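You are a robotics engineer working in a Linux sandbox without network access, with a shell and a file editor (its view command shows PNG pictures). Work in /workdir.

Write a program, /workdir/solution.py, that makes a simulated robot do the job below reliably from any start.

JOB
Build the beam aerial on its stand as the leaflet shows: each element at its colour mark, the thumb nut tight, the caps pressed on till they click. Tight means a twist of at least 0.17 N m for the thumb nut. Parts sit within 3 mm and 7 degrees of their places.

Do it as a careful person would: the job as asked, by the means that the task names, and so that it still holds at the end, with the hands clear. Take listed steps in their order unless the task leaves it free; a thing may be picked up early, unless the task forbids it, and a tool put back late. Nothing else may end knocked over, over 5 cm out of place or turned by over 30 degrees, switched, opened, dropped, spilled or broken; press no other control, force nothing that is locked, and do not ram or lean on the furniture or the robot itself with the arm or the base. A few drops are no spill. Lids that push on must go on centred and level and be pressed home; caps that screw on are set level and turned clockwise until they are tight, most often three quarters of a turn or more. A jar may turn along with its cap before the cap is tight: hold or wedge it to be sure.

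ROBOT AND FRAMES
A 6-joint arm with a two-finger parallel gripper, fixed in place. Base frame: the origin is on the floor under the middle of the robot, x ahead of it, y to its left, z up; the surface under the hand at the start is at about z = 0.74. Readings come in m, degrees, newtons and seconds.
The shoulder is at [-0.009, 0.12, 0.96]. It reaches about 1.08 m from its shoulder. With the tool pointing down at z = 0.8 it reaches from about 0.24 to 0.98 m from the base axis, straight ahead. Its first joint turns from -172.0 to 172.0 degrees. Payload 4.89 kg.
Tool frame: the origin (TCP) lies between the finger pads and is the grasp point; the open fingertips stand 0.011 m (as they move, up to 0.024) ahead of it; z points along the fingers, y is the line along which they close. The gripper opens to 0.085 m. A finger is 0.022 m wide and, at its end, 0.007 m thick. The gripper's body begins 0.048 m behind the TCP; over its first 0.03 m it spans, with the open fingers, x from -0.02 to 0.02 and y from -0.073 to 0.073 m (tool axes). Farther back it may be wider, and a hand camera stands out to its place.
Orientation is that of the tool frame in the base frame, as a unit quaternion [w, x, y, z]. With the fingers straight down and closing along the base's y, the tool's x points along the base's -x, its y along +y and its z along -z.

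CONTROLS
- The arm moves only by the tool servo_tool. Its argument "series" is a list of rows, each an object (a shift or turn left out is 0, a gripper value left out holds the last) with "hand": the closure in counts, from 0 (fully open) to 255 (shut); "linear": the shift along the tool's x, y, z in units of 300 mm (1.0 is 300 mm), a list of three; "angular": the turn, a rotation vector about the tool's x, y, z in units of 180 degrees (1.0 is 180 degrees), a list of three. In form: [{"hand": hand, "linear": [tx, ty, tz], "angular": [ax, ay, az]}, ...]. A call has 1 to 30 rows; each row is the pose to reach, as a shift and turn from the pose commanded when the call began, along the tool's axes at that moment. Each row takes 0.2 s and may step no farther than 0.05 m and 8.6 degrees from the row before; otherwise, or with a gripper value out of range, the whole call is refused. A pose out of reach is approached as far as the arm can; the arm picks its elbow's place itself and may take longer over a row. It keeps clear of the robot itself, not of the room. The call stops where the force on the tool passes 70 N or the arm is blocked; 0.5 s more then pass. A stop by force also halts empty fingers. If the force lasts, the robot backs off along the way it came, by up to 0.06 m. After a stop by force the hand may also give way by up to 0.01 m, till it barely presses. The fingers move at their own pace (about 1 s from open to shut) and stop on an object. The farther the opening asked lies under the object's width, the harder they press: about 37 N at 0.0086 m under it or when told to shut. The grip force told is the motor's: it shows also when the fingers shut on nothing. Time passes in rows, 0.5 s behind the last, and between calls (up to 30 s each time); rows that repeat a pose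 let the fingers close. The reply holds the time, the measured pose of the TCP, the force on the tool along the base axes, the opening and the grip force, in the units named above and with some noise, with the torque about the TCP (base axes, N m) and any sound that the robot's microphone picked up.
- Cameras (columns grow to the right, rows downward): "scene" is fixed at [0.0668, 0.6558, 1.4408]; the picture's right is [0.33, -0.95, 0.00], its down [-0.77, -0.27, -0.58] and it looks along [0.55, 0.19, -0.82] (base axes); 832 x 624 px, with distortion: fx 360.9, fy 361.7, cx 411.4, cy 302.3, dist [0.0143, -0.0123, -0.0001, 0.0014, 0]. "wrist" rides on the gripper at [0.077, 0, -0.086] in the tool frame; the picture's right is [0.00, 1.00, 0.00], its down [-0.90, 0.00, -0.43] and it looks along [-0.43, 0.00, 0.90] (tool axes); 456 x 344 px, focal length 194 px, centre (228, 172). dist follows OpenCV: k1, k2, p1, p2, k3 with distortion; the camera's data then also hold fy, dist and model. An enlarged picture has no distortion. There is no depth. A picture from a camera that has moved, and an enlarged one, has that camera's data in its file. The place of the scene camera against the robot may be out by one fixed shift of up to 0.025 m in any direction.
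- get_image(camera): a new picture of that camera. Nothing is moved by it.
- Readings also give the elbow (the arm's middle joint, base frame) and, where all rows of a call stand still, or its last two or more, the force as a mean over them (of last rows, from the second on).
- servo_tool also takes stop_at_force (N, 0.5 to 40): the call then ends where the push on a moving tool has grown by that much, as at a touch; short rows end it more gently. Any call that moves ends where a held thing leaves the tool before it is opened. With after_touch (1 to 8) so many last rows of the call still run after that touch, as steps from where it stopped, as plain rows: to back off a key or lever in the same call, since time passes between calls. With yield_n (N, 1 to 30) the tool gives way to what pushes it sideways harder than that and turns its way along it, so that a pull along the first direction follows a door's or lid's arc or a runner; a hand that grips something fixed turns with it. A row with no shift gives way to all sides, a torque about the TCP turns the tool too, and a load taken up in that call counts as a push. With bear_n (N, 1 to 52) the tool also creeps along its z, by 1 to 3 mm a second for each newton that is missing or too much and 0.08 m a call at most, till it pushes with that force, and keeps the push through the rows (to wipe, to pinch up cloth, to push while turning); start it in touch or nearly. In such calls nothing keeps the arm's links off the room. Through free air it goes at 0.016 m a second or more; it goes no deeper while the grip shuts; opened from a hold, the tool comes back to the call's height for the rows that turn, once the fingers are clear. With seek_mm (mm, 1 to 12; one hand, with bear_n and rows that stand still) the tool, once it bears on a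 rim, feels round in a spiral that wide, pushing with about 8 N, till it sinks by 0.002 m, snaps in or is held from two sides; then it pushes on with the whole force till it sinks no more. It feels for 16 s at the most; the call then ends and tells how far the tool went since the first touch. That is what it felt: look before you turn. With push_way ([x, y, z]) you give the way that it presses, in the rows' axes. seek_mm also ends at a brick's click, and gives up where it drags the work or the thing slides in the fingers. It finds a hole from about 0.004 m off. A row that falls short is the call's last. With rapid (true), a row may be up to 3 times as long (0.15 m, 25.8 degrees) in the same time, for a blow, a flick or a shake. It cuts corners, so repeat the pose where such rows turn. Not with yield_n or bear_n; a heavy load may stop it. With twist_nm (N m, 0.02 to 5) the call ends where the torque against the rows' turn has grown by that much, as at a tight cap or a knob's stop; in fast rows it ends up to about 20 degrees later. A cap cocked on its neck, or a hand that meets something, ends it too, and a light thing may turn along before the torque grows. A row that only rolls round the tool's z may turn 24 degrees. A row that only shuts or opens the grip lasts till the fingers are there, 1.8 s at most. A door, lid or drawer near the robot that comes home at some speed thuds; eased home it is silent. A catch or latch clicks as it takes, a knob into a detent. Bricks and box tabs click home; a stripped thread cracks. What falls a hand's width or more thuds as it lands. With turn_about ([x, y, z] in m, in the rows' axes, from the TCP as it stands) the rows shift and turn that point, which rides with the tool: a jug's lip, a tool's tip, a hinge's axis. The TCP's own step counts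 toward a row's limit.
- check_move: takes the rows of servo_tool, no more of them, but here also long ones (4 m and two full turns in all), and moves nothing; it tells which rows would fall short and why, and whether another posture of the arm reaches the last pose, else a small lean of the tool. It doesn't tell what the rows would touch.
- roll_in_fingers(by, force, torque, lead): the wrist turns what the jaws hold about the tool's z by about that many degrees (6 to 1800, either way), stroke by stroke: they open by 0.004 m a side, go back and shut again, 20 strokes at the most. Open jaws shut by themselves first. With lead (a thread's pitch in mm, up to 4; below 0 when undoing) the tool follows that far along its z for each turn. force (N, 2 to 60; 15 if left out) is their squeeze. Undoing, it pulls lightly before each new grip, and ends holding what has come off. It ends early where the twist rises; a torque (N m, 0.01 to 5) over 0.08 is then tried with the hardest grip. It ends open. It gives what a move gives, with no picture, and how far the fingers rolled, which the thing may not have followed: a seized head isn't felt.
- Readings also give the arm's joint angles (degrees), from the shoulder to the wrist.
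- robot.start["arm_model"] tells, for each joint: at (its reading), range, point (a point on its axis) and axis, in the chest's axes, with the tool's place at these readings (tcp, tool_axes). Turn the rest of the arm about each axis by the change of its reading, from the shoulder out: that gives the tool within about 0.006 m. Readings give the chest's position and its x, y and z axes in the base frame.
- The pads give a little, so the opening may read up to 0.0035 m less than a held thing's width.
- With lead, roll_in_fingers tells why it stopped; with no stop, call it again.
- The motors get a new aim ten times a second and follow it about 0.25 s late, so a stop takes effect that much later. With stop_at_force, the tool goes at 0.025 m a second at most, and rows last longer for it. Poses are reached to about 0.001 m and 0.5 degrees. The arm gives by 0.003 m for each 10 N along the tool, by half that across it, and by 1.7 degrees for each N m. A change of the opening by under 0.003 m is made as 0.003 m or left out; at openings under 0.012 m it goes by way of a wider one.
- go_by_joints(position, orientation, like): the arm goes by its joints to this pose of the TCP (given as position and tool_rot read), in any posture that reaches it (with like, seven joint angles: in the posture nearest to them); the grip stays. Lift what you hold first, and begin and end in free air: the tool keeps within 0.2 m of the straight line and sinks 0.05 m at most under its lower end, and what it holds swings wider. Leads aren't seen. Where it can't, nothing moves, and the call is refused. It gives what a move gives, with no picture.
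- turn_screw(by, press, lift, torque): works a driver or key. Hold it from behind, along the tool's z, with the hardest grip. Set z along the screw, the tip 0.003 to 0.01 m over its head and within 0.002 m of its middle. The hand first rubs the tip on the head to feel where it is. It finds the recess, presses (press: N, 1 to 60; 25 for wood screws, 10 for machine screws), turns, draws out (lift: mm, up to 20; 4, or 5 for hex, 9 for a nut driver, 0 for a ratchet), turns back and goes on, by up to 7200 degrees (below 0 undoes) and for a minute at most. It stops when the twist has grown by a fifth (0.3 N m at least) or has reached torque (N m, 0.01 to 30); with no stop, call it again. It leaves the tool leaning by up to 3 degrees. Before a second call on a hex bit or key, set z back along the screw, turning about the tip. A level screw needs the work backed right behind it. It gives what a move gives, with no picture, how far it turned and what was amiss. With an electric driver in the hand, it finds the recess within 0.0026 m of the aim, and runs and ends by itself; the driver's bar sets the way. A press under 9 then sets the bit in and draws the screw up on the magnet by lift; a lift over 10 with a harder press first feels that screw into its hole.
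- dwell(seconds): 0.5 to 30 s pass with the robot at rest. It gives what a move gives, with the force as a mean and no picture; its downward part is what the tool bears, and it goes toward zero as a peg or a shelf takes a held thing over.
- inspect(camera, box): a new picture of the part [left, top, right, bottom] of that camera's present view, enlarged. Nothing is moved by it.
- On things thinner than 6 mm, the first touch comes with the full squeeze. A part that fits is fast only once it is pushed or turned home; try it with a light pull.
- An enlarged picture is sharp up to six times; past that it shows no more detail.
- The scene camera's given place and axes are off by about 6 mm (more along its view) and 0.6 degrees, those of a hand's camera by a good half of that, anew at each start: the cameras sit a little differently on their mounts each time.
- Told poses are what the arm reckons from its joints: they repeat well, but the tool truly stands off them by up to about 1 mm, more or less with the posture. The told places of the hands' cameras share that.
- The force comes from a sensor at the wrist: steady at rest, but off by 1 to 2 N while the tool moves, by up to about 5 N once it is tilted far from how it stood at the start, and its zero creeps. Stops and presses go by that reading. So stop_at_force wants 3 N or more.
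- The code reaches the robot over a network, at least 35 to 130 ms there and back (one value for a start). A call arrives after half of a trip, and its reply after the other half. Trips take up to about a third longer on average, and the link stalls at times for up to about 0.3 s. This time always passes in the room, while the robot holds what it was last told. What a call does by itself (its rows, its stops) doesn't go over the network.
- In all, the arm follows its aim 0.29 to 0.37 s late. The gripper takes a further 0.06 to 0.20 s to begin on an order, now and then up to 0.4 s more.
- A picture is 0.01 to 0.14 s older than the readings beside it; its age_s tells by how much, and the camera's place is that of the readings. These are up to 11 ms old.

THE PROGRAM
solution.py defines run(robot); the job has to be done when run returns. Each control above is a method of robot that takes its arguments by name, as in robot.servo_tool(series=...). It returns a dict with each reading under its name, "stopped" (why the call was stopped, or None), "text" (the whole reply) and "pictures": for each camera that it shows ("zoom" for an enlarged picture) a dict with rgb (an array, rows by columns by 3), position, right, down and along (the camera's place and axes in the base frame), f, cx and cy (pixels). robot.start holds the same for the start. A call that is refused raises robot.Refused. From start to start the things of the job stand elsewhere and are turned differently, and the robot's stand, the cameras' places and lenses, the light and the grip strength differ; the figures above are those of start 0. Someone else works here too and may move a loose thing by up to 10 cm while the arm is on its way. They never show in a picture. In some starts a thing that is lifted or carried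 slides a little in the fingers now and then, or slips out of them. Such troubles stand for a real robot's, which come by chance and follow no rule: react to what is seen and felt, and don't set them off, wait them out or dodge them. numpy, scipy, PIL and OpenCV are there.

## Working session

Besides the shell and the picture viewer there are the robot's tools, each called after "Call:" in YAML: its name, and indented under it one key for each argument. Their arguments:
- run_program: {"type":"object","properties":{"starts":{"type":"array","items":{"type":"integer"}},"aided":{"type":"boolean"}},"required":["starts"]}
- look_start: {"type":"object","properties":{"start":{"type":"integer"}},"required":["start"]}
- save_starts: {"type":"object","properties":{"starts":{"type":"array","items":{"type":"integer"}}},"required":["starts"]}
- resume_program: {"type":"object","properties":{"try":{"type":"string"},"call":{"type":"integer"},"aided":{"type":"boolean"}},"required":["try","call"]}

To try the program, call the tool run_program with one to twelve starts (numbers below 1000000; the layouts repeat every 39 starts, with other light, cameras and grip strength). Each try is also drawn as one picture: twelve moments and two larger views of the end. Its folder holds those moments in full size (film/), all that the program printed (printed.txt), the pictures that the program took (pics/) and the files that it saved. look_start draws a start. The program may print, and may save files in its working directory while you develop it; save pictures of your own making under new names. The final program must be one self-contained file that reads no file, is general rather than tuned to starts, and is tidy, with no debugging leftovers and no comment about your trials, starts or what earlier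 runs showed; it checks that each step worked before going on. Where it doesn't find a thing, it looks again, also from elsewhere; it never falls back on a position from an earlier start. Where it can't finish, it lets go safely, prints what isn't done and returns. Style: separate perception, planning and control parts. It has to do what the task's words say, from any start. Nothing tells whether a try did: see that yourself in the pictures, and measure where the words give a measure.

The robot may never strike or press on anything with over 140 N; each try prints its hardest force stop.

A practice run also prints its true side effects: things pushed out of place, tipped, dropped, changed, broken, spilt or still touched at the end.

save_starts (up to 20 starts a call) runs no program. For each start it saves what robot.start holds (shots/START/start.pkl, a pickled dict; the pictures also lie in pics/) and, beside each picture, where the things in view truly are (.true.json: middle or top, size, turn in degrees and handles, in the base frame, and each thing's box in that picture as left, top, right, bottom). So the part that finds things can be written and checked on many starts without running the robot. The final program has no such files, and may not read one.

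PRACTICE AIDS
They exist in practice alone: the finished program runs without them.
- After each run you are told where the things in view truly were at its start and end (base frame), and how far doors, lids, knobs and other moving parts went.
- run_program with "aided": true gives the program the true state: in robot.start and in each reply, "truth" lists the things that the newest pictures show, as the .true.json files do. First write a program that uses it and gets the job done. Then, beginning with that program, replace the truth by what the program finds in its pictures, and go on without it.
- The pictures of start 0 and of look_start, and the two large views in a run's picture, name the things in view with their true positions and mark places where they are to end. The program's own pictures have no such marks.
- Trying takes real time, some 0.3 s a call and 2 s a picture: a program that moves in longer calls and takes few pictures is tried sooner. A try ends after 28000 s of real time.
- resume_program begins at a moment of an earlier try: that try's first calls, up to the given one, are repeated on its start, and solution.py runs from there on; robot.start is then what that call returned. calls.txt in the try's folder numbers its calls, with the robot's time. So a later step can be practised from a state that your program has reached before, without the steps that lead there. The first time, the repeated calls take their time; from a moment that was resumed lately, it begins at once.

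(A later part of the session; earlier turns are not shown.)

```bash
cd /workdir; cat w/src/e_planning.py
```

```text
# =============================================================================
# Planning: reach, clearance, grasps and paths
# =============================================================================

class Boxes:
    """A set of boxes, each with its own pose and half sides."""

    def __init__(self, frames, halves):
        self.frames, self.halves = np.reshape(frames, (-1, 4, 4)), np.reshape(halves, (-1, 3))

    @classmethod
    def round(cls, solids, margin=0.0):
        low, high = (np.array([end(solid.corners, axis=0) for solid in solids]) for end in (np.min, np.max))
        return cls([pose(middle) for middle in (low + high) / 2], (high - low) / 2 + margin)

    @classmethod
    def bar(cls, start, end, side, radius):
        along = unit(end - start)
        return cls(pose((start + end) / 2, np.c_[along, side, np.cross(along, side)]),
                   (np.linalg.norm(end - start) / 2 + radius, radius, radius))

    @classmethod
    def join(cls, sets):
        return cls(np.concatenate([boxes.frames for boxes in sets]), np.concatenate([boxes.halves for boxes in sets]))

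    def at(self, where):
        return Boxes(where @ self.frames, self.halves)

    def without_first(self):
        return Boxes(self.frames[1:], self.halves[1:])

    def gap(self, other, enough=0.02):
        """The least distance between the two sets (never overrated), up to `enough`."""
        apart = other.frames[None, :, :3, 3] - self.frames[:, None, :3, 3]
        outside = np.abs(np.einsum("ijk,jkl->ijl", apart, other.frames[:, :3, :3])) - other.halves
        mine, theirs = np.nonzero(outside.max(axis=2) < np.linalg.norm(self.halves, axis=1)[:, None] + enough)
        if not len(mine):
            return enough
        first, second = (frames[:, :3, :3].transpose(0, 2, 1) for frames in (self.frames[mine], other.frames[theirs]))
        crossed = np.cross(first[:, :, None], second[:, None]).reshape(-1, 9, 3)
        axes = unit(np.concatenate([first, second, crossed], axis=1))
        gaps = np.abs(axes @ apart[mine, theirs, :, None])
        for sides, halves in ((first, self.halves[mine]), (second, other.halves[theirs])):
            gaps -= np.abs(axes @ sides.transpose(0, 2, 1)) @ halves[:, :, None]
        gaps[np.linalg.norm(axes, axis=2) < 0.5] = -1.0
        return min(enough, float(gaps.max(axis=1).min()))


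@functools.lru_cache(maxsize=None)
def shape_boxes(shape):
    return Boxes.round(shape.solids)


@functools.lru_cache(maxsize=None)
def hand_boxes(opening):
    return Boxes.round(fingers(opening) + HAND_BODY)


class Kinematics:
    """The arm's build, read from the robot's own model, and its posture for a pose of the tool."""

    def __init__(self, start):
        model = start["arm_model"]
        points = np.array(model["point"]) + start["chest position"]
        axes = np.array(model["axis"])
        self.base = points[0]
        self.upper_arm = np.linalg.norm(np.cross(points[3] - points[1], axes[1]))
        self.forearm = np.linalg.norm(np.cross(points[4] - points[3], axes[1]))
        self.side_step = (points[5] - points[0]) @ axes[1]
        self.wrist_link = abs((points[6] - points[5]) @ axes[5])
        self.hand_length = (np.array(model["tcp"]) + start["chest position"] - points[5]) @ axes[6]
        self.roll_limit = model["range"][6][1] - 4

    def wrist(self, position, axis):
        """The wrist's centre, the elbow's axis and the way from the wrist back along its last link."""
        centre = position - self.hand_length * axis
        slant = np.arcsin(min(1.0, self.side_step / flat_distance(centre, self.base)))
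        left = heading(bearing(centre - self.base) - np.degrees(slant) + 90)
        return centre, left, unit(np.cross(left, axis))

    def roll(self, tool):
        """The last joint's angle; at zero the camera is on the robot's side of the hand."""
        back = self.wrist(place(tool), tool[:3, 2])[2]
        return float(np.degrees(np.arctan2(np.cross(back, tool[:3, 0]) @ tool[:3, 2], back @ tool[:3, 0])))

    def tool(self, position, axis, roll):
        back = self.wrist(position, axis)[2]
        return pose(position, np.c_[back, np.cross(axis, back), axis]) @ turn(Z, roll)

    def links(self, tool):
        """Roomy boxes round the wrist and the forearm, or None where the arm can't take this pose."""
        centre, left, back = self.wrist(place(tool), tool[:3, 2])
        bend = centre + self.wrist_link * back
        end = bend - self.side_step * left
        span = np.linalg.norm(end - self.base)
        if not 0.2 < span < self.upper_arm + self.forearm - 0.012 or abs(self.roll(tool)) > self.roll_limit:
            return None
        outward = (end - self.base) / span
        along = (span ** 2 + self.upper_arm ** 2 - self.forearm ** 2) / (2 * span)
        elbow = self.base + along * outward + np.sqrt(self.upper_arm ** 2 - along ** 2) * np.cross(outward, left)
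        if (elbow - self.base) @ np.cross(left, Z) < -0.09:
            return None     # leaning back, the upper arm would meet the robot's body
        return Boxes.join([Boxes.bar(centre, bend, left, 0.064), Boxes.bar(bend, end, back, 0.064),
                           Boxes.bar(end, elbow, left, 0.068)])

    def coordinates(self, tool):
        """A pose as radius, azimuth and height, the roll that it would have if it stood upright, and its lean."""
        down = -tool[2, :3]
        lean = unit(np.cross(down, Z)) * np.arccos(np.clip(down[2], -1, 1))
        roll = self.roll(tool)
        roll += wrap(self.roll(tool @ screw(np.r_[0, 0, 0, -lean])) - roll)
        return np.r_[flat_distance(place(tool), self.base), bearing(place(tool) - self.base), tool[2, 3], roll, lean]

    def from_coordinates(self, values):
        radius, azimuth, height, roll = values[:4]
        position = np.r_[(self.base + radius * heading(azimuth))[:2], height]
        return self.tool(position, -Z, roll) @ screw(np.r_[0, 0, 0, values[4:]])

    def between(self, start, end):
        """Poses from one to the other in short steps, round the base and within the last joint's range."""
        first = self.coordinates(start)
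        change = self.coordinates(end) - first
        turning = abs(change[1]) + abs(change[3]) + np.degrees(np.linalg.norm(change[4:]))
        count = int(max(np.linalg.norm(place(end) - place(start)) / 0.03, turning / 6)) + 1
        return [self.from_coordinates(first + change * k / count) for k in range(1, count + 1)]

    def drawn_in(self, tool, distance, straighten):
        """This pose, so much nearer to the robot."""
        radius, azimuth, height, roll, *lean = self.coordinates(tool)
        return self.from_coordinates([radius - distance, azimuth, height, roll, *np.multiply(lean, not straighten)])

    def looking_at(self, point, camera, distance, roll, lean):
        """The tool's pose that has this point in the middle of the picture; it leans outward by `lean`."""
        axis = np.sin(np.radians(lean)) * heading(bearing(point - self.base)) - np.cos(np.radians(lean)) * Z
        tool = self.tool(point, axis, roll)
        return pose(point - apply(tool @ camera, distance * Z)) @ tool


STAND_OFF = 0.045           # the hand stops this far from a part before it takes it
SPARE = 10                  # millimetres that the jaws open beyond a part's width
TIP_ROOM = 2 * MM           # between the fingertips and the table
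MOST_DROP = 4.5 * MM        # a part may be let go this far over the table
LATTICE = 0.01              # the step of the search for a way out of a tight place
OVER_ALL = 0.16             # at this height over the table, hand and load are above the aerial
GENTLE_LEANS = (0, -12, 12)                             # above zero, the camera is on the hand's upper side
LEANS = (*GENTLE_LEANS, -24, 24, -35, 35, 45, 55, 65)   # from 55 to -35, a part makes a quarter turn
AERIAL = Shape([block((-176, 162), (-86, 86), (0, 120))], spacing=50.0)     # the room that it takes, stand's frame


@dataclass
class Grasp:
    """A way to take a part."""
    tool: np.ndarray            # the hand's pose
    held: np.ndarray            # the part's pose in the hand
    width: float
    cost: float
    give: float = 0.0           # by so much the jaws may shut under the width
    direct: bool = True         # the hand can back straight off with the part
    mounts: bool = False        # it goes straight on to its seat
    rights: bool = False        # it can be put down more upright than it lay

    @property
    def opening(self):
        return round(self.width + SPARE)


@dataclass
class Placing:
    """Where a part is to end, and how far over that the hand has to let go of it."""
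    pose: np.ndarray
    drop: float
    cost: float


def cheapest(options, complete):
    """The best of the options that `complete` accepts; completing one can only add to its cost."""
    best = None
    for option in sorted(options, key=lambda option: option.cost):
        if best and option.cost >= best.cost:
            break
        if (done := complete(option)) and (not best or done.cost < best.cost):
            best = done
    return best


def grasps_across(frame, across, centre, grip, leans, floor):
    """The grasps of a part at this pose whose pads close on this point along this line, and stay above the floor."""
    down = unit(across * across[2] - Z)
    for lean in leans:
        tool = pose(centre, np.c_[np.cross(across, down), across, down]) @ turn(Y, lean)
        for aside in (-3, 0, 3, 5, 7) if abs(lean) > 20 else (0,):
            room = (centre[2] - floor - TIP_ROOM) / MM - (11 - aside) * abs(tool[2, 0])
            bite = min(grip.bite, room / -tool[2, 2])
            if bite >= grip.least_bite:
                hand = tool @ shift(aside * np.sign(lean) * MM, 0, (bite - fingertips(grip.width)) * MM)
                cost = grip.cost + abs(lean) / 8 + abs(aside) / 7 + 2 * (1 - bite / grip.bite) + 8 * abs(across[2])
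                yield Grasp(hand, inverse(hand) @ frame, grip.width, cost)


def square_grasps(part, grips, leans):
    """The grasps with the pads square to a part; on the table they close level."""
    floor = apply(part.pose, part.kind.shape.corners)[:, 2].min()
    for twin, grip, side in itertools.product(part.kind.twins, grips, SIDES):
        frame = part.pose @ turn(Z, twin)
        across, centre = side * frame[:3, grip.across], apply(frame, np.multiply(grip.centre, MM))
        repeated = side < 0 and 180 in part.kind.twins and grip.across != 2
        if abs(across[2]) < (0.72 if part.perched else 0.14) and not repeated:
            yield from grasps_across(frame, across, centre, grip, leans, floor)


def rough_grasps(part):
    """The grasps of a small part from any side, by its middle or just by its top; it may swivel as the pads close."""
    corners = apply(part.pose, part.kind.shape.corners)
    floor, top = corners[:, 2].min(), corners[:, 2].max()
    for degrees in () if part.kind.is_long else range(0, 360, 10):
        across = heading(degrees)
        if part.kind is SADDLE and abs(across @ part.pose[:3, 2]) > 0.4:
            continue        # a finger would wedge in its channel
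        spread = (corners - part.middle) @ across
        middle, width = part.middle + across * (spread.max() + spread.min()) / 2, np.ptp(spread) / MM
        for centre, grip in ((middle, Grip(width, (), 0, 5)), (np.r_[middle[:2], top - 3 * MM], Grip(width, (), 0, 2.5, 3))):
            for grasp in grasps_across(part.pose, across, centre, grip, LEANS, floor):
                yield replace(grasp, give=width - part.kind.shape.sides.min() / MM)


def fits_round(shape, grasp):
    """Whether the fingers, open and nearly shut, stay clear of the part that they take."""
    points = apply(grasp.held, shape.points[::2])
    return all(solid.distance(points).min() > 1.2 * MM
               for opening in (grasp.opening, round(grasp.width + 3.4)) for solid in fingers(opening))


def best_attitude(kind, grasp):
    """The most upright way to leave a part that is held like this, about the origin; or None."""
    corners = np.vstack([solid.corners for solid in fingers(round(grasp.width)) + HAND_BODY])
    attitudes = [attitude @ turn(Z, twin) for attitude in kind.attitudes for twin in kind.twins]
    options = []
    for attitude in [pose(rotation=(grasp.tool @ grasp.held)[:3, :3])] if grasp.give else attitudes:
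        up = grasp.held[:3, :3] @ attitude[2, :3]
        if up[2] < -0.4 and abs(up[1]) < 0.15:
            where = resting(kind, attitude, (0, 0), 0, 0)
            drop = max(0.0, TIP_ROOM - apply(where @ inverse(grasp.held), corners)[:, 2].min())
            if drop <= MOST_DROP:
                options.append(Placing(where, drop, 20 * (1 - attitude[2, 2]) + 0.4 * drop / MM + 3 * abs(up[0])))
    return min(options, key=lambda option: option.cost, default=None)


class Planner:
    """Finds grasps, places and paths that keep clear of all that the scene holds."""

    def __init__(self, kinematics, scene):
        self.kinematics, self.scene = kinematics, scene
        self.table, self.furniture = None, []
        self.failed_grasps = []

    def note_furniture(self):
        """Takes from the map the table's extent, the wall behind it and whatever is bulky on it."""
        top, halves = self.table = self.scene.map.top()
        sides = [(top @ turn(Z, 90 * k) @ shift(halves[k % 2] + 0.11), halves[k % 2]) for k in range(4)]
        wall, _ = min(sides, key=lambda side: (side[1] > halves.min(), -flat_distance(place(side[0]), self.kinematics.base)))
        self.furniture = [Boxes(wall, (0.1, 2.0, 2.0))]
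        self.furniture += [Boxes(where, (*(halves + 0.015), 0.14))
                           for where, halves in self.scene.map.bulky(self.scene.things())]

    def obstacles(self, without=None, extra=()):
        """Boxes round all that is in the way; the table's is the first."""
        table = Boxes(shift(z=self.scene.level - 0.5), (3.0, 3.0, 0.5))
        paper = [Boxes.round(shape.solids, 0.005).at(where) for shape, where in self.scene.paper()]
        things = [shape_boxes(shape).at(where) for shape, where in [*self.scene.things(without), *extra]]
        return Boxes.join([table, *paper, *self.furniture, *things])

    def clearance(self, tool, opening, obstacles, load=None):
        """How clear the arm, the hand and a load (boxes in the tool's frame) are; -1 out of reach."""
        links = self.kinematics.links(tool)
        if links is None:
            return -1.0
        carried = [load.at(tool)] if load else []
        return Boxes.join([links, hand_boxes(round(opening)).at(tool), *carried]).gap(obstacles)

    def strain(self, tool, clearance=1.0):
        """What speaks against a pose: little room, and the last joint near its end."""
        return 2.0 * max(0.0, 1 - clearance / 0.008) + (self.kinematics.roll(tool) / 150) ** 2

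    # ---- paths ----

    def way_up(self, start, height, room):
        """Poses that lead from the start up to this height, round whatever is overhead; or None.

        `room` gives the clearance of a pose. Where that is small, the poses lie closer together.
        """
        least = np.clip(room(start) - 2 * MM, -5 * MM, 3 * MM)
        queue, visited = [(0.0, 0.0, ((0, 0, 0),))], {}
        while queue and len(visited) < 2500:
            _, cost, cells = heapq.heappop(queue)
            if cells[-1] in visited:
                continue
            tool = pose(np.multiply(cells[-1], LATTICE)) @ start
            visited[cells[-1]] = tool, (gap := room(tool))
            if gap < max(least, min(MM, least + 1.5 * MM * (len(cells) - 1))):
                continue
            if tool[2, 3] > height - LATTICE / 2:
                return [visited[cell][0] for k, cell in enumerate(cells)
                        if k % 3 == 0 or cell == cells[-1] or visited[cell][1] < 0.015]
            for move in itertools.product((0, 1, -1), (0, 1, -1), (0, 1)):
                cell = tuple(np.add(cells[-1], move))
                further = cost + np.linalg.norm(move) + 4 * max(0.0, 1 - gap / 0.01)
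                heapq.heappush(queue, (further - 3 * cell[2], further, (*cells, cell)))
        return None

    def path(self, start, goal, opening, obstacles, load=None):
        """Poses that lead up from the start, across and down to the goal, or None."""
        arm = self.kinematics
        room = functools.partial(self.clearance, opening=opening, obstacles=obstacles, load=load)
        if room(goal) < 0.002:
            return None
        for rise in (0, 0.03, 0.07, 0.12, 0.2, 0.3):
            height = max(start[2, 3], goal[2, 3]) + rise
            if not ((up := self.way_up(start, height, room)) and (down := self.way_up(goal, height, room))):
                return None
            for straighten, distance in itertools.product((False, True), (0, 0.1, 0.2)):
                stops = [up[-1], *(arm.drawn_in(end[-1], distance, straighten) for end in (up, down)), down[-1]]
                across = [step for first, second in zip(stops, stops[1:]) if not np.allclose(first, second, atol=1e-4)
                          for step in arm.between(first, second)]
                if all(room(step) >= 0.01 for step in across):
                    return [*up[1:], *across, *down[-2::-1]] or [goal]
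        return None

    # ---- grasps ----

    @contextlib.contextmanager
    def noting_failure(self, grasp):
        try:
            yield
        except Setback:
            self.failed_grasps.append(grasp.tool)
            raise

    def ranked(self, grasps, hand):
        """These grasps; the one that the hand is set for is favoured, those that failed are shunned."""
        for grasp in grasps:
            failures = sum(is_close(tool, grasp.tool, 0.02, 8) for tool in self.failed_grasps)
            change = min(angle_of(inverse(hand) @ grasp.tool) / 10, 1.5)
            yield replace(grasp, cost=grasp.cost + self.strain(grasp.tool) + change + 6 * failures)

    def workable(self, part, grasp, obstacles):
        """This grasp with the cost of tight room added, if the hand gets to the part and away with it."""
        raised = obstacles.without_first()
        if self.clearance(grasp.tool, grasp.opening, obstacles) < 0.7 * TIP_ROOM:
            return None
        way = [grasp.tool @ shift(z=-STAND_OFF * share) for share in (0, 0.25, 0.6, 1)]
        room = min(self.clearance(tool, opening, raised) for tool in way for opening in (grasp.opening, grasp.width))
        if room < 0.9 * TIP_ROOM or not fits_round(part.kind.shape, grasp):
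            return None
        load = shape_boxes(part.kind.shape).at(grasp.held)
        gaps = [load.at(tool).gap(raised) for tool in way]
        direct = min(gaps) >= min(2.5 * MM, gaps[0] - 0.5 * MM) and gaps[-1] >= 2.5 * MM
        way_out = self.way_up(way[-1] if direct else way[0], self.scene.level + OVER_ALL,
                              functools.partial(self.clearance, opening=grasp.opening, obstacles=obstacles, load=load))
        if way_out is None:
            return None
        detour = flat_distance(place(way_out[0]), place(way_out[-1]))
        eyes = [apply(tool, HAND_CAMERA) for tool in (way[0], way[-1])]
        target = apply(grasp.tool, (0, 0, 0.01))
        unseen = sum(Boxes.bar(eye, target, grasp.tool[:3, 1], 0.01).gap(raised) < 0 for eye in eyes)
        cost = 2.0 * max(0.0, 1 - room / 0.008) + 2.0 * unseen + detour / 0.02 + 4.0 * (not direct)
        return replace(grasp, cost=grasp.cost + cost, direct=direct)

    def to_mount(self, part, seat, hand):
        """The best grasp with which a part goes from where it lies to its seat, or None."""
        obstacles = self.obstacles(part)
        lying = shape_boxes(part.kind.shape).at(part.pose)
        if not part.is_upright or lying.gap(obstacles.without_first()) < 0.5 * MM:
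            return None

        def complete(grasp):
            if (grasp := self.workable(part, grasp, obstacles)) and (
                    placing := self.on_seat(part.kind, grasp, seat, obstacles)):
                return replace(grasp, cost=grasp.cost + placing.cost, mounts=True)
            return None

        grasps = square_grasps(part, part.kind.grips, (0,) if part.kind is NUT else GENTLE_LEANS)
        return cheapest(self.ranked(grasps, hand), complete)

    def to_move(self, part, hand, obstacles):
        """The best grasp with which a part can be put elsewhere, turned toward upright if need be; or None."""
        def complete(grasp):
            return self.workable(part, grasp, obstacles)

        attitudes, options = {}, []
        for grasp in self.ranked(square_grasps(part, part.kind.grips + part.kind.other_grips, LEANS), hand):
            key = tuple(grasp.held.round(4).flat)
            if key not in attitudes:
                attitudes[key] = best_attitude(part.kind, grasp)
            if attitude := attitudes[key]:
                options.append(replace(grasp, cost=grasp.cost + attitude.cost,
                                       rights=attitude.pose[2, 2] > part.pose[2, 2] + 0.5))
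        return cheapest(options, complete) or cheapest(self.ranked(rough_grasps(part), hand), complete)

    def effort(self, part, obstacles):
        """The cost of taking a part from above."""
        grasp = cheapest(square_grasps(part, part.kind.grips, GENTLE_LEANS),
                         lambda grasp: self.workable(part, replace(grasp, cost=grasp.cost + self.strain(grasp.tool)), obstacles))
        return grasp.cost if grasp else np.inf

    def gets_hemmed_in(self, part, coming):
        """Whether these (shape, pose) pairs, once they are there, make a loose part harder to get at."""
        if not any(shape.distance(apply(inverse(where), part.middle)) < 0.14 for shape, where in coming):
            return False
        now, later = (self.effort(part, self.obstacles(part, extra)) for extra in ((), coming))
        return not part.is_upright or later > min(now + 1.5, 10)

    def neighbours(self, part):
        """The other loose parts close to this one, the closest first."""
        own = shape_boxes(part.kind.shape).at(part.pose)
        gaps = {other: own.gap(shape_boxes(other.kind.shape).at(other.pose), 0.05)
                for other in self.scene.loose() if other is not part}
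        return sorted((other for other, gap in gaps.items() if gap < 0.05), key=gaps.get)

    # ---- places ----

    def drop_for(self, tool, grasp, obstacles):
        """How far over this pose the fingers have room to let go, or None."""
        return next((drop for drop in np.arange(0, 6.1, 0.5) * MM
                     if all(self.clearance(shift(z=drop) @ tool, opening, obstacles) > 0.4 * MM
                            for opening in (grasp.opening, grasp.width))), None)

    def on_seat(self, kind, grasp, seat, obstacles):
        """The best way round to put a part that is held like this on its seat, or None."""
        def complete(placing):
            tool = placing.pose @ inverse(grasp.held)
            room = min(self.clearance(shift(z=height) @ tool, grasp.opening, obstacles) for height in (0.03, 0.06))
            if room < 2.5 * MM or (drop := self.drop_for(tool, grasp, obstacles)) is None:
                return None
            return Placing(placing.pose, drop, self.strain(tool, room) + 0.3 * drop / MM)

        twins = [seat @ turn(Z, twin) for twin in kind.twins]
        return cheapest([Placing(twin, 0.0, self.strain(twin @ inverse(grasp.held))) for twin in twins], complete)

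    def on_table(self, part, grasp):
        """A free place on the table, in easy reach and clear of the aerial, for a part that is held like this."""
        if not (attitude := best_attitude(part.kind, grasp)):
            return None
        now = self.obstacles(part)
        raised = now.without_first()
        later = self.obstacles(part, [] if part.kind is BOOM else [(AERIAL, self.scene.stand)])
        corners = apply(attitude.pose, part.kind.shape.box_corners())

        def option(frame, margin):
            tool = shift(z=attitude.drop) @ frame @ attitude.pose @ inverse(grasp.held)
            column = Boxes(frame, corners.max(axis=0) + (margin, margin, 0.1))
            fits = (self.is_on_table(apply(frame, corners), 0.04) and column.gap(later.without_first()) > 0
                    and self.clearance(tool, grasp.opening, now) > 0.5 * TIP_ROOM
                    and all(self.clearance(tool @ shift(z=-back), grasp.opening, raised) > 0.012
                            for back in (0, STAND_OFF, 0.08)))
            return Placing(frame @ attitude.pose, attitude.drop, self.strain(tool)) if fits else None

        def is_handy(placing):
            parked = Part(part.kind, placing.pose)
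            if parked.is_upright:
                return self.effort(parked, later) < 5
            return (onward := self.to_move(parked, grasp.tool, later)) is not None and onward.rights

        spots = self.scene.map.spots()
        radii = np.linalg.norm((spots - self.kinematics.base)[:, :2], axis=1)
        costs = np.linalg.norm(spots - part.middle, axis=1) + 4 * np.maximum(np.abs(radii - 0.66) - 0.12, 0)

        def free_places():
            for margin, spot in itertools.product((0.04, 0.015), spots[np.argsort(costs)][:300]):
                options = filter(None, (option(pose(spot) @ turn(Z, degrees), margin) for degrees in range(0, 360, 20)))
                yield from sorted(options, key=lambda placing: placing.cost)[:6:2]

        return next(filter(is_handy, itertools.islice(free_places(), 120)), None) or next(free_places(), None)

    def is_on_table(self, points, margin):
        top, halves = self.table
        return (np.abs(apply(inverse(top), points)[..., :2]) < halves - margin).all()
```

```bash
cd /workdir; cat w/src/f_control.py
```

```text
# =============================================================================
# Control: the arm and the jaws
# =============================================================================

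class Setback(Exception):
    """A step went wrong in a way that another try may mend."""


class Arm:
    """Moves the tool through poses of the base frame, and keeps the latest readings."""
    COUNTS, OPENINGS = (255, 225, 200, 170, 128, 0), (0, 9.9, 18.0, 27.9, 41.8, 85.3)

    def __init__(self, robot):
        self.robot = robot
        self.clicks = 0
        self.note(robot.start)
        self.aim = self.tool

    def note(self, reply):
        self.reply, self.stopped = reply, reply.get("stopped") or ""
        self.tool = pose(reply["position"], Rotation.from_quat(np.roll(reply["tool_rot"], -1)).as_matrix())
        self.opening = reply["opening"]
        self.force = np.array(reply["ft_force"])
        self.clicks += any(sound in str(reply.get("heard")) for sound in ("snap", "click"))

    def call(self, control, **arguments):
        try:
            self.note(control(**arguments))
        except self.robot.Refused as refusal:
            self.aim = self.tool
            raise Setback(f"a move was refused: {refusal}") from refusal
        if "left the tool" in self.stopped:
            self.aim = self.tool
            raise Setback("the part slipped out of the fingers")

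    def follow(self, poses, jaws=None, **options):
        """Goes through poses that lie close together. Tells whether it got there without a stop."""
        steps = []
        for start, end in zip([self.aim, *poses], poses):
            step = inverse(start) @ end
            count = int(max(np.linalg.norm(place(step)) / 0.045, angle_of(step) / 8)) + 1
            steps += [blend(start, end, (k + 1) / count) for k in range(count)]
        for first in range(0, len(steps), 30):
            moves = [inverse(self.aim) @ step for step in steps[first:first + 30]]
            rows = [{"linear": (place(move) / 0.3).tolist(), "angular": (rotation_vector(move) / np.pi).tolist()}
                    for move in moves]
            if jaws is not None:
                rows[0]["hand"] = round(float(np.interp(jaws, self.OPENINGS, self.COUNTS)))
            self.call(self.robot.servo_tool, series=rows, **options)
            self.aim = steps[first:first + 30][-1]
            if self.stopped or not is_close(self.tool, self.aim, 0.02, 6):
                self.aim = self.tool
                return False
        return True

    def travel(self, poses):
        """Goes through free air and comes to rest at the last pose."""
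        if not self.follow([*poses, poses[-1], poses[-1]]):
            raise Setback(f"the arm didn't get there: {self.stopped or 'it fell short'}")
        if not is_close(self.tool, self.aim, 1.5 * MM, 1.0):
            self.trim(1.0 * MM)

    def trim(self, tolerance):
        """Makes small moves until the readings show the tool at its aim."""
        goal = self.aim
        for _ in range(6):
            if is_close(self.tool, goal, tolerance, 0.4) or np.linalg.norm(self.force) > 12:
                break
            self.aim = self.tool
            self.follow([goal] * 3)
        if not is_close(self.tool, goal, 2 * MM, 1.5):
            self.aim = self.tool
            raise Setback("the hand is held off its aim")
        self.aim = goal

    def feel(self, goal, force):
        """Goes slowly and straight toward the goal. Tells whether it touched something before."""
        count = int(np.linalg.norm(place(goal) - place(self.aim)) / (2 * MM)) + 1
        return not self.follow([blend(self.aim, goal, (k + 1) / count) for k in range(count)], stop_at_force=force)

    def slide(self, offset):
        """Goes straight by this offset (base frame), at an easy pace."""
        count = int(np.linalg.norm(offset) / 0.016) + 1
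        self.travel([pose(np.multiply(offset, k / count)) @ self.aim for k in range(1, count + 1)])

    def back_off(self, distance):
        self.slide(-distance * self.aim[:3, 2])

    def set_jaws(self, opening):
        """Opens or shuts the jaws to so many millimetres; at zero they grip as hard as they can."""
        if not opening or abs(opening * MM - self.opening) > 1.5 * MM:
            self.follow([self.aim] * 3, jaws=opening)

    def grips(self, grasp):
        """Whether the jaws have shut as far as this grasp lets them; the pads give a little."""
        return -3.5 - grasp.give < self.opening / MM - grasp.width < 2

    def seek(self):
        """Lets a held part that bears on a rim feel round for the way down."""
        self.follow([self.aim] * 3, bear_n=8, seek_mm=3, push_way=(-self.aim[2, :3]).tolist())
        self.aim = self.tool

    def roll(self, **options):
        """Turns what the jaws hold about the tool's axis. Tells how far the fingers rolled."""
        self.call(self.robot.roll_in_fingers, **options)
        self.aim = self.tool
        return abs(float(self.reply.get("fingers rolled", 0)))
```

```bash
cd /workdir; cat w/src/g_job.py
```

```text
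# =============================================================================
# The job
# =============================================================================

TABLE_GUESS = 0.74
OVERVIEW = (0.55, 0.48, 22)     # radius, height over the table and outward lean of the tool
NEAR_VIEW = (0.72, 0.38, -5)
STATIONS = [(0, NEAR_VIEW), (-28, NEAR_VIEW), (-30, OVERVIEW), (30, OVERVIEW), (28, NEAR_VIEW)]
MORE_STATIONS = [(14, (0.8, 0.33, 5)), (-14, (0.8, 0.33, 5)), (-40, (0.78, 0.33, 5)), (-45, (0.55, 0.38, -10)),
                 (0, (0.55, 0.3, 10)), (45, (0.55, 0.38, -10)), (40, (0.78, 0.33, 5))]
SIDE_VIEWS = [(0, 0), (-90, 0), (90, 0), (0, -25), (0, 25), (-90, 28), (90, 28), (0, 45)]      # roll, lean
CALIBRATION_VIEWS = [(0.22, 0, 0), (0.22, -65, 0), (0.22, -130, 0), (0.25, -90, 28), (0.25, 0, 25), (0.25, 90, 28),
                     (0.22, 130, 0), (0.22, 65, 0), (0.24, 0, -25), (0.35, 0, 0)]     # distance, roll, lean

TWISTS = (0.32, 0.32, 0.32, 0.32, 0.22)     # newton metres on the thumb nut; the last is for fingers that slip
PITCH = 1.25                    # of its thread, millimetres
PRESSES = (16, 26, 36)          # newtons on a cap, from try to try
TOUCH = 6                       # newtons at which a feeling move ends
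HOME = 3.5 * MM                 # a part that stands less high over its seat hangs on nothing
MOST_STEPS = 25                 # for one seat
MOST_SEARCHES = 3               # of the whole table, for one seat


class GiveUp(Exception):
    """The job can't be finished."""


@dataclass(eq=False)
class Seat:
    """A place on the aerial: so far along the boom and so high over the table (millimetres)."""
    kind: Kind
    pin: float
    height: float
    part: Part = None           # what is on the pin
    grasp: Grasp = None         # with which it was brought
    goal: np.ndarray = None     # its pose on the seat, the way round that it was brought
    clicks: int = 0             # how many had been heard before it came
    presses: int = 0
    searches: int = 0
    tight: bool = False
    done: bool = False

    def __str__(self):
        return self.kind.name + (f" on pin {PINS.index(self.pin) + 1}" if self.pin in PINS else "")


class Workplace:
    """Gets the hand about, and keeps the scene up to date."""

    def __init__(self, robot):
        self.arm = Arm(robot)
        self.camera = Camera(robot, self.arm)
        self.kinematics = Kinematics(robot.start)
        self.scene = self.planner = self.azimuth = None
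        self.held = self.grasp = None       # the part in the hand, and how it is held
        self.lost_at = None                 # the kind of part that has just gone missing, and where
        self.scans = []                     # what the camera has seen of the table since then

    # ---- getting about ----

    def station(self, azimuth, view, level):
        radius, height, lean = view
        position = np.r_[(self.kinematics.base + radius * heading(azimuth))[:2], level + height]
        return self.kinematics.tool(position, apply(turn(Z, azimuth) @ turn(Y, -lean), -Z), 0)

    def load(self):
        return shape_boxes(self.held.kind.shape).at(self.grasp.held) if self.held else None

    def try_to_go(self, goal):
        path = self.planner.path(self.arm.aim, goal, self.arm.opening / MM, self.planner.obstacles(self.held), self.load())
        if path:
            self.arm.travel(path)
        return bool(path)

    def go(self, goal):
        if not self.try_to_go(goal):
            raise Setback("there is no clear way")

    def viewpoints(self, point, distance, ways):
        """Brings the camera before a point, in turn in each of these (roll, lean) ways that has room."""
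        for roll, lean in ways:
            if self.try_to_go(self.kinematics.looking_at(point, self.camera.mounting.on_tool, distance, roll, lean)):
                yield roll

    def look_at(self, point, distance):
        if next(self.viewpoints(point, distance, ((0, 0), (0, 20), (90, 0), (-90, 0), (0, 40))), None) is None:
            raise Setback("there is no place to look from")

    def get_clear(self):
        """Lifts the hand where a setback has left it close to something."""
        obstacles = self.planner.obstacles(self.held)
        if self.planner.clearance(self.arm.aim, self.arm.opening / MM, obstacles, self.load()) < 3 * MM:
            self.arm.feel(shift(z=STAND_OFF) @ self.arm.aim, 2 * TOUCH)

    # ---- looking round ----

    def overlook(self, azimuth):
        """Goes to the high view of the table, by a way that passes over everything on it."""
        above = self.station(bearing(place(self.arm.aim) - self.kinematics.base), OVERVIEW, TABLE_GUESS)
        self.arm.travel(self.kinematics.between(self.arm.aim, above)
                        + self.kinematics.between(above, self.station(azimuth, OVERVIEW, TABLE_GUESS)))

    def find_stand(self):
        """Finds the stand and the leaflet, and calibrates the camera on the stand."""
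        start = bearing(place(self.arm.tool) - self.kinematics.base)
        self.arm.set_jaws(85)
        for swing in (0, 35, -35, 70, -70, 105, -105):
            self.overlook(np.clip(start + swing, -140, 140))
            if (stand := find_stand(self.camera, TABLE_GUESS)) is not None:
                break
        else:
            raise Setback("the stand isn't to be seen")
        self.azimuth = bearing(place(stand) - self.kinematics.base)
        self.overlook(self.azimuth)
        self.take_stock(stand)
        shots = []
        for distance, roll, lean in CALIBRATION_VIEWS:
            goal = self.kinematics.looking_at(place(stand) + 0.05 * Z, self.camera.mounting.on_tool, distance, roll, lean)
            if self.try_to_go(goal):
                self.arm.follow([goal])
                shots.append((self.arm.tool, self.camera.enlarge(apply(stand, STAND.box_corners()), 0.012)))
        if len(shots) < 5:
            raise Setback("the camera can't get round the stand")
        mounting, stand, support = calibrate(shots, stand, self.arm.opening)
        trace("calibrated", len(shots), place(stand), bearing(stand[:3, 0]), support, mounting.drift, place(mounting.correction), mounting.lens)
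        if support < CONFIRMED:
            raise Setback("the stand doesn't show clearly")
        self.camera.mounting = mounting
        self.go(self.station(self.azimuth, OVERVIEW, self.scene.level))
        self.take_stock(stand)

    def take_stock(self, stand):
        view = self.camera.whole()
        self.scene = Scene(stand, find_leaflet(view, stand))
        self.planner = Planner(self.kinematics, self.scene)
        self.scene.map.read(view, view.silhouette(self.scene.things() + self.scene.paper()))
        trace("leaflet", view=view, items=self.scene.paper()[:1] + self.scene.things())

    def survey(self, stations, wanted=None):
        """Scans the table from these stations; with `wanted`, only till no part of that kind is missing."""
        for swing, view in stations:
            if wanted and wanted not in self.scene.missing():
                return
            if self.try_to_go(self.station(self.azimuth + swing, view, self.scene.level)):
                self.scan()

    def scan(self):
        self.arm.set_jaws(85)
        self.scans.append(scan(self.camera, self.scene))

    def hunt(self, kind):
        """Looks closely, from several sides, at what the last scans show of a part that lies on something."""
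        for lump in lumps(self.scene, kind, self.scans)[:4] if kind in self.scene.missing() else ():
            trace("lump", kind.name, lump.centre, lump.along, lump.length, lump.votes)
            distance = 0.2 + kind.shape.sides.max() / 3
            views = [view_of_lump(self.camera, kind, lump)
                     for _ in itertools.islice(self.viewpoints(lump.centre, distance, SIDE_VIEWS), 3)]
            if len(views) > 1 and (part := recognise_perched(self.scene, kind, lump, views)):
                self.scene.parts.append(part)
                if kind not in self.scene.missing():
                    return

    def search(self, kind, stations):
        self.survey(stations, kind)
        self.hunt(kind)

    def prepare(self):
        for tries_left in (2, 1, 0):
            try:
                self.find_stand()
                break
            except Setback:
                if not tries_left:
                    raise
        self.survey(STATIONS)
        for kind in self.scene.missing():
            self.survey(MORE_STATIONS, kind)
        self.planner.note_furniture()
        for kind in self.scene.missing():
            self.hunt(kind)
        trace("scene", scene=self.scene, planner=self.planner, mounting=self.camera.mounting)

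    def strike(self, part, point):
        """Takes a part off the scene that isn't where it was thought to be."""
        self.scene.parts.remove(part)
        self.lost_at, self.scans = (part.kind, np.r_[point[:2], self.scene.level]), []

    def look_round(self):
        """Looks for the part that has just gone missing: near by first, then all over the table."""
        (kind, point), self.lost_at = self.lost_at, None
        self.look_at(point, 0.36)
        self.scan()
        self.search(kind, STATIONS)

    def look_again(self, part, reach=0.008):
        where, support = measure_lying(self.camera, self.scene, part, reach)
        if support is not None and support < CONFIRMED:
            self.scene.refuted.append(part)
            self.strike(part, part.middle)
            raise Setback(f"the {part.kind.name} isn't where it was")
        part.pose = where


class Handler(Workplace):
    """Takes parts and puts them down."""

    def approach(self, part, choose):
        """Brings the hand before a part, for the grasp that `choose` gives once the part is measured from there."""
        for looks in range(5):
            if (grasp := choose()) is None:
                return None
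            stand_off = grasp.tool @ shift(z=-STAND_OFF)
            self.arm.set_jaws(grasp.opening)
            if looks and is_close(self.arm.aim, stand_off, 4 * MM, 4):
                return grasp
            trace("grasp", part.kind.name, grasp.width, grasp.cost, grasp.mounts, grasp.rights, grasp.tool[:3, 2], self.kinematics.roll(grasp.tool))
            with self.planner.noting_failure(grasp):
                self.go(stand_off)
            self.look_again(part)
        raise Setback(f"the {part.kind.name} doesn't lie still")

    def close_on(self, part, grasp):
        """From the stand-off, grips a part; the fingers must shut to its width."""
        with self.planner.noting_failure(grasp):
            self.arm.travel([grasp.tool @ shift(z=-0.025)])
            self.arm.trim(0.7 * MM)
            if not self.arm.feel(grasp.tool, TOUCH) or is_close(self.arm.tool, grasp.tool, 2.5 * MM, 2):
                self.arm.set_jaws(0)
                if self.arm.grips(grasp):
                    self.held, self.grasp = part, grasp
                    return
            self.arm.set_jaws(grasp.opening)
            self.arm.back_off(STAND_OFF)
            if not part.mounted:
                self.strike(part, part.middle)
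            raise Setback(f"the fingers didn't get round the {part.kind.name}")

    def pick_up(self, part, grasp):
        self.close_on(part, grasp)
        held, support = measure_gripped(self.camera, self.scene, part, grasp.tool @ grasp.held)
        if support > CONFIRMED:
            self.grasp = replace(grasp, held=held)
        if grasp.direct:
            with self.planner.noting_failure(grasp):
                self.arm.back_off(STAND_OFF)

    def let_go(self, where):
        self.arm.set_jaws(self.grasp.opening)
        self.held.pose, self.held.perched, self.held = where, False, None
        self.arm.back_off(STAND_OFF)

    def put_down(self, grasp):
        """Leaves the held part on a free place, as upright as this grasp allows; failing that, where it was."""
        part = self.held
        for placing in filter(None, (self.planner.on_table(part, grasp), Placing(grasp.tool @ grasp.held, 0.0, 0.0))):
            tool = placing.pose @ inverse(grasp.held)
            trace("put down", part.kind.name, place(placing.pose), placing.pose[2, 2], placing.drop, tool[:3, 2])
            part.parked = not is_close(tool, grasp.tool, MM, 1)
            if self.try_to_go(shift(z=placing.drop + 0.02) @ tool if part.parked else tool @ shift(z=-STAND_OFF)):
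                break
        else:
            raise Setback("there is no clear way")
        if not part.parked:
            self.planner.failed_grasps.append(grasp.tool)
        self.arm.feel(shift(z=placing.drop or -MM) @ tool, TOUCH - 1)
        self.let_go(placing.pose)
        self.look_again(part, 0.012)

    def relocate(self, part):
        """Puts a part where it is easier to get at, turned toward upright. Tells whether that could be begun."""
        grasp = self.approach(part, lambda: self.planner.to_move(part, self.arm.aim, self.planner.obstacles(part)))
        if grasp:
            self.pick_up(part, grasp)
            self.put_down(grasp)
        return grasp is not None


class Builder(Handler):
    """Fills the aerial's seats in the leaflet's order."""

    def __init__(self, robot):
        super().__init__(robot)
        self.seats = [Seat(BOOM, 0, BOOM_SEAT), Seat(NUT, 0, BOOM_TOP), *(Seat(SADDLE, pin, SADDLE_SEAT) for pin in PINS),
                      *(Seat(kind, pin, ELEMENT_SEAT) for pin, kind in zip(PINS, ELEMENTS.values())),
                      *(Seat(CAP, pin, CAP_SEAT) for pin in PINS)]

    def pose_of(self, seat):
        return self.scene.seat_pose(seat.pin, seat.height)

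    # ---- one part ----

    def check_hold(self, planned):
        """Measures how the carried part sits between the pads; one that sits badly is a setback."""
        held, support = measure_carried(self.camera, self.scene, self.held, self.grasp.held)
        if support > CONFIRMED:
            self.grasp = replace(self.grasp, held=held)
        if support < CONFIRMED or not is_close(held, planned.held, 5.5 * MM, 6) or not self.arm.grips(planned):
            raise Setback("it has shifted in the fingers")

    def lower(self, seat, where, seek):
        """Lowers the held part on to its seat, which shows at `where`. Tells whether it went on."""
        tool = where @ inverse(self.grasp.held)
        drop = self.planner.drop_for(seat.goal @ inverse(self.grasp.held), self.grasp, self.planner.obstacles(self.held))
        if drop is None:
            raise Setback("the fingers have no room at the seat")
        highest = tool[2, 3] + drop + HOME + (STUD_TOP - BOOM_TOP) * MM * (seat.kind is NUT)
        bottom = shift(z=drop if drop > MM else -2 * MM) @ tool
        self.arm.feel(bottom, TOUCH)
        if seek and self.arm.tool[2, 3] > highest:
            self.arm.seek()
            self.arm.feel(shift(z=bottom[2, 3] - self.arm.aim[2, 3]) @ self.arm.aim, TOUCH)
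        trace("down", seat, drop / MM, (place(self.arm.tool) - place(tool)) / MM, self.arm.force)
        return self.arm.tool[2, 3] < highest

    def mount(self, seat):
        """Carries the held part over its seat, lines it up by sight and puts it on."""
        part = self.held
        placing = self.planner.on_seat(part.kind, self.grasp, self.pose_of(seat), self.planner.obstacles(part))
        if placing is None:
            raise Setback("the hand has no room at the seat")
        seat.goal, seat.clicks = placing.pose, self.arm.clicks
        entry = (PIN_TOP if seat.pin else STUD_TOP) + 4 - seat.height
        hover = shift(z=(PIN_TOP + 13 - seat.height) * MM) @ seat.goal @ inverse(self.grasp.held)
        self.go(hover)
        for attempt in range(3):
            self.check_hold(seat.grasp)
            where = measure_seat(self.camera, self.scene, seat.goal, [(part.kind.shape, self.arm.tool @ self.grasp.held)])
            self.arm.travel([shift(z=entry * MM) @ where @ inverse(self.grasp.held)])
            self.arm.trim(0.45 * MM)
            if self.lower(seat, where, seek=attempt > 0):
                return self.send_home(seat, where)
            self.arm.slide((hover[2, 3] - self.arm.aim[2, 3]) * Z)
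        raise Setback("it doesn't go on")

    def send_home(self, seat, where):
        """Fastens the held part that is on its pin, lets go of it and looks at how it sits."""
        seat.part, self.held.mounted = self.held, True
        try:
            if seat.kind is NUT:
                seat.tight = self.tighten(where @ inverse(seat.grasp.held))
            elif seat.kind is CAP:
                force, seat.presses = PRESSES[seat.presses], seat.presses + 1
                self.arm.feel(shift(z=-(4 + 0.3 * force) * MM) @ where @ inverse(self.grasp.held), force)
        finally:
            self.let_go(seat.goal)
        self.inspect(seat, where)

    def tighten(self, tool):
        """Runs the nut down its thread; `tool` is the hand's pose at the end. Tells whether it came tight."""
        for twist in TWISTS:
            height = self.arm.tool[2, 3] - tool[2, 3]
            rolled = self.arm.roll(by=1800, force=25, torque=twist, lead=PITCH)
            trace("rolled", rolled, (place(self.arm.tool) - place(tool)) / MM, self.arm.stopped)
            if self.arm.stopped:
                return "rose to the torque" in self.arm.stopped
            height = max(1.5 * MM, height - rolled / 360 * PITCH * MM)
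            self.arm.travel([pose(place(tool) + height * Z, self.arm.aim[:3, :3])])
        return False

    def inspect(self, seat, where):
        """Looks from near by whether the part on a pin is there and home. Gives its pose."""
        part = seat.part
        found, support = measure_on_pin(self.camera, self.scene, part, where)
        if support < CONFIRMED:
            seat.part = None
            self.strike(part, place(where))
            raise Setback("it isn't on its pin")
        sits = found[2, 3] - where[2, 3] < HOME
        fast = {NUT: seat.tight, CAP: self.arm.clicks > seat.clicks}.get(seat.kind, True)
        part.pose, seat.done = seat.goal if sits else found, sits and fast
        return where if sits else found

    def finish(self, seat):
        """Takes hold again of a part that is on its pin but not home: to fasten it, or to put it on anew."""
        part, hand = seat.part, inverse(seat.grasp.held)
        self.arm.set_jaws(seat.grasp.opening)
        self.go(part.pose @ hand @ shift(z=-STAND_OFF))
        where = measure_seat(self.camera, self.scene, seat.goal)
        found = self.inspect(seat, where)
        if seat.done:
            return
        if seat.presses == len(PRESSES):
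            raise GiveUp(f"the {seat} doesn't click")
        self.close_on(part, replace(seat.grasp, tool=found @ hand))
        if seat.kind is CAP or (seat.kind is NUT and not seat.tight):
            return self.send_home(seat, where)
        if seat.kind is NUT:
            self.unscrew()
        seat.part, seat.tight, part.mounted = None, False, False
        self.arm.slide(STAND_OFF * Z)
        self.mount(seat)

    def unscrew(self):
        """Takes off a nut that has bound before it was down."""
        for _ in range(4):
            self.arm.roll(by=-1800, force=25, lead=-PITCH)
            if "come off" in self.arm.stopped:
                return
        self.let_go(self.held.pose)
        raise GiveUp("the thumb nut is stuck")

    def fetch(self, seat):
        """Mounts the handiest loose part, or takes a step toward making one handy."""
        def choose(part):
            return (self.planner.to_mount(part, self.pose_of(seat), self.arm.aim)
                    or self.planner.to_move(part, self.arm.aim, self.planner.obstacles(part)))

        parts = sorted(self.scene.loose(seat.kind), key=lambda part: (not part.is_upright, flat_distance(part.middle, place(self.scene.stand))))
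        for part in parts:
            if grasp := self.approach(part, functools.partial(choose, part)):
                self.pick_up(part, grasp)
                seat.grasp = grasp
                return self.mount(seat) if grasp.mounts else self.put_down(grasp)
        if not any(self.relocate(other) for part in parts for other in self.planner.neighbours(part)):
            raise GiveUp(f"the {seat.kind.name} lies where the hand can't get at it")

    def in_the_way(self):
        """The loose parts that would be hard to get at, by the time that they are needed, where they lie now."""
        seats = [seat for seat in self.seats if not seat.done]
        for part in self.scene.loose():
            last = max((index for index, seat in enumerate(seats) if seat.kind is part.kind), default=0)
            coming = [(seat.kind.shape, self.pose_of(seat)) for seat in seats[:last]]
            if not part.parked and self.planner.gets_hemmed_in(part, coming):
                yield part

    # ---- the whole ----

    def advance(self, seat):
        """Takes the next step that this seat needs."""
        if self.held and self.arm.opening < 2 * MM:
            self.strike(self.held, place(self.arm.tool))
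            self.held = None
        self.get_clear()
        if self.held:
            self.put_down(self.grasp)
        elif self.lost_at:
            self.look_round()
        elif seat.part:
            self.finish(seat)
        elif not self.scene.loose(seat.kind):
            if seat.searches == MOST_SEARCHES:
                raise GiveUp(f"the {seat.kind.name} isn't to be found")
            seat.searches, self.scans = seat.searches + 1, []
            self.search(seat.kind, STATIONS + MORE_STATIONS)
        elif not (seat.kind.is_long and any(self.relocate(part) for part in self.in_the_way())):
            self.fetch(seat)

    def fill(self, seat):
        for _ in range(MOST_STEPS):
            if seat.done:
                return
            try:
                self.advance(seat)
            except Setback as setback:
                print(f"{seat}: {setback}; trying again")
                trace("SETBACK", seat, setback)
        if not seat.done:
            raise GiveUp(f"the {seat} took too many tries")

    def study_boom(self):
        """Measures the boom as it is clamped, and gives each element the pin with its colour mark."""
        boom = self.scene.boom()
        self.look_at(boom.middle, 0.26)
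        sight = Sight(self.camera.close_up(BOOM.shape, boom.pose, 0.01), BOOM.shape, self.scene.near(boom.middle, 0.1, boom))
        where, support = locate(sight, boom.pose, 2 * MM, 1.5, 0.3 * MM)
        trace("boom", (place(where) - place(boom.pose)) / MM, np.degrees(rotation_vector(inverse(boom.pose) @ where))[2], support, view=sight.view, items=[(BOOM.shape, where, sight.screens)])
        if support > BORNE_OUT:
            boom.pose = pose(place(boom.pose), where[:3, :3])
        for seat, colour in zip((seat for seat in self.seats if seat.height == ELEMENT_SEAT), read_marks(sight.view, where) or ()):
            seat.kind = ELEMENTS[colour]

    def build(self):
        for seat in self.seats:
            self.fill(seat)
            if seat.kind is NUT:
                self.study_boom()

    def withdraw(self):
        """Puts down what is still held, and takes the hand up and away."""
        for _ in range(3 if self.planner else 0):
            with contextlib.suppress(Setback):
                self.get_clear()
                if self.held and self.arm.opening > 2 * MM:
                    self.put_down(self.grasp)
                self.held = None
                return self.go(self.station(self.azimuth, OVERVIEW, self.scene.level))


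def run(robot):
    builder = Builder(robot)
    try:
        builder.prepare()
        builder.build()
    except (GiveUp, Setback) as reason:
        print(f"Stopping: {reason}.")
        trace("GIVE UP", reason)
    builder.withdraw()
    undone = [str(seat) for seat in builder.seats if not seat.done]
    print("Not done: " + ", ".join(undone) if undone else "The aerial is built.")
```

```bash
cd /workdir; cat w/ed.py; echo ------; cat w/exp_slip.py; echo ------; cat w/lg.sh; ls runs | tail -5; ls runs/026* | head -30; python -c "import pyflakes" ; python -c "import pycodestyle"; python --version
```

```text
def sub(name,old,new,count=1):
    p=f'/workdir/w/src/{name}.py'; s=open(p).read()
    assert old in s,(name,old[:60])
    assert count!=1 or s.count(old)==1,(name,'many',old[:60])
    open(p,'w').write(s.replace(old,new))
def span(name,start,end,new):
    p=f'/workdir/w/src/{name}.py'; s=open(p).read()
    assert s.count(start)==1,(name,s.count(start),start)
    i=s.index(start); j=s.index(end,i+1) if end else len(s)
    open(p,'w').write(s[:i]+new+s[j:])
def add(name,new):
    open(f'/workdir/w/src/{name}.py','a').write(new)
------
def _run(robot):
    job = Builder(robot); arm = job.arm
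    rng = np.random.default_rng(int(abs(robot.start["position"][0]) * 1e4) + 1); dropped = {}
    travel = arm.travel
    def slipping(poses):
        part = job.held
        over = part and not part.mounted and len(poses) > 6 and job.scene.things()[0][0] is STAND and AERIAL.distance(apply(inverse(job.scene.stand), place(poses[-1]) - 0.05 * Z)) < 0
        if over and dropped.get(part.kind.colour + part.kind.name, 0) < (2 if part.kind in (CAP, SADDLE) else 1) and rng.random() < (0.7 if part.kind in (BOOM, NUT) else 0.4):
            dropped[part.kind.colour + part.kind.name] = dropped.get(part.kind.colour + part.kind.name, 0) + 1
            k = len(poses) - rng.integers(0, 4)
            travel(poses[:k])
            if k >= len(poses) - 1: travel([pose(np.r_[rng.normal(0, 0.008, 2), 0.004]) @ arm.aim @ turn(Z, rng.normal(0, 8))])
            try: arm.set_jaws(job.grasp.opening + 6); arm.set_jaws(0)
            except Setback: pass
            trace("DROPPED", part.kind.name, place(arm.tool), [(t["centre"], t["tilt"]) for t in _calls[-1][2]["truth"] if KINDS_.get(t["name"]) is part.kind])
            if arm.opening > 2 * MM: return travel(poses[k - 1:])
            raise Setback("the part slipped out of the fingers")
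        travel(poses)
    arm.travel = slipping
    try: job.prepare(); job.build()
    except (GiveUp, Setback) as reason: trace("GIVE UP", reason); print(reason)
    job.withdraw(); print([str(seat) for seat in job.seats if not seat.done])
KINDS_ = {'aerial boom': BOOM, 'thumb nut': NUT, 'element saddle': SADDLE, 'keeper cap': CAP, **{k.name: k for k in KIT}}
------
#!/bin/sh
# compact log: lg.sh RUN [pattern]
grep -v '^   #' /workdir/runs/$1/log.txt | sed 's/  */ /g; s/\([0-9]\.[0-9][0-9]\)[0-9]*/\1/g' | grep -E "${2:-.}" | cut -c1-170
026_start75
026_start76
026_start77
026_start78
026_start82
runs/026_start41:
calls.pkl
calls.txt
film
film.png
log.txt
pics
printed.txt
scene.pkl
solution.py
states.pkl
t001.jpg
t002.jpg
t003.jpg
t004.jpg
t005.jpg
t006.jpg
t007.jpg
t008.jpg
t009.jpg
t010.jpg
t011.jpg
t012.jpg
t013.jpg
t014.jpg
t015.jpg
t016.jpg
t017.jpg
t018.jpg
t019.jpg
Python 3.13.15Traceback (most recent call last):
  File "<string>", line 1, in <module>
    import pyflakes
ModuleNotFoundError: No module named 'pyflakes'
Traceback (most recent call last):
  File "<string>", line 1, in <module>
    import pycodestyle
ModuleNotFoundError: No module named 'pycodestyle'
```

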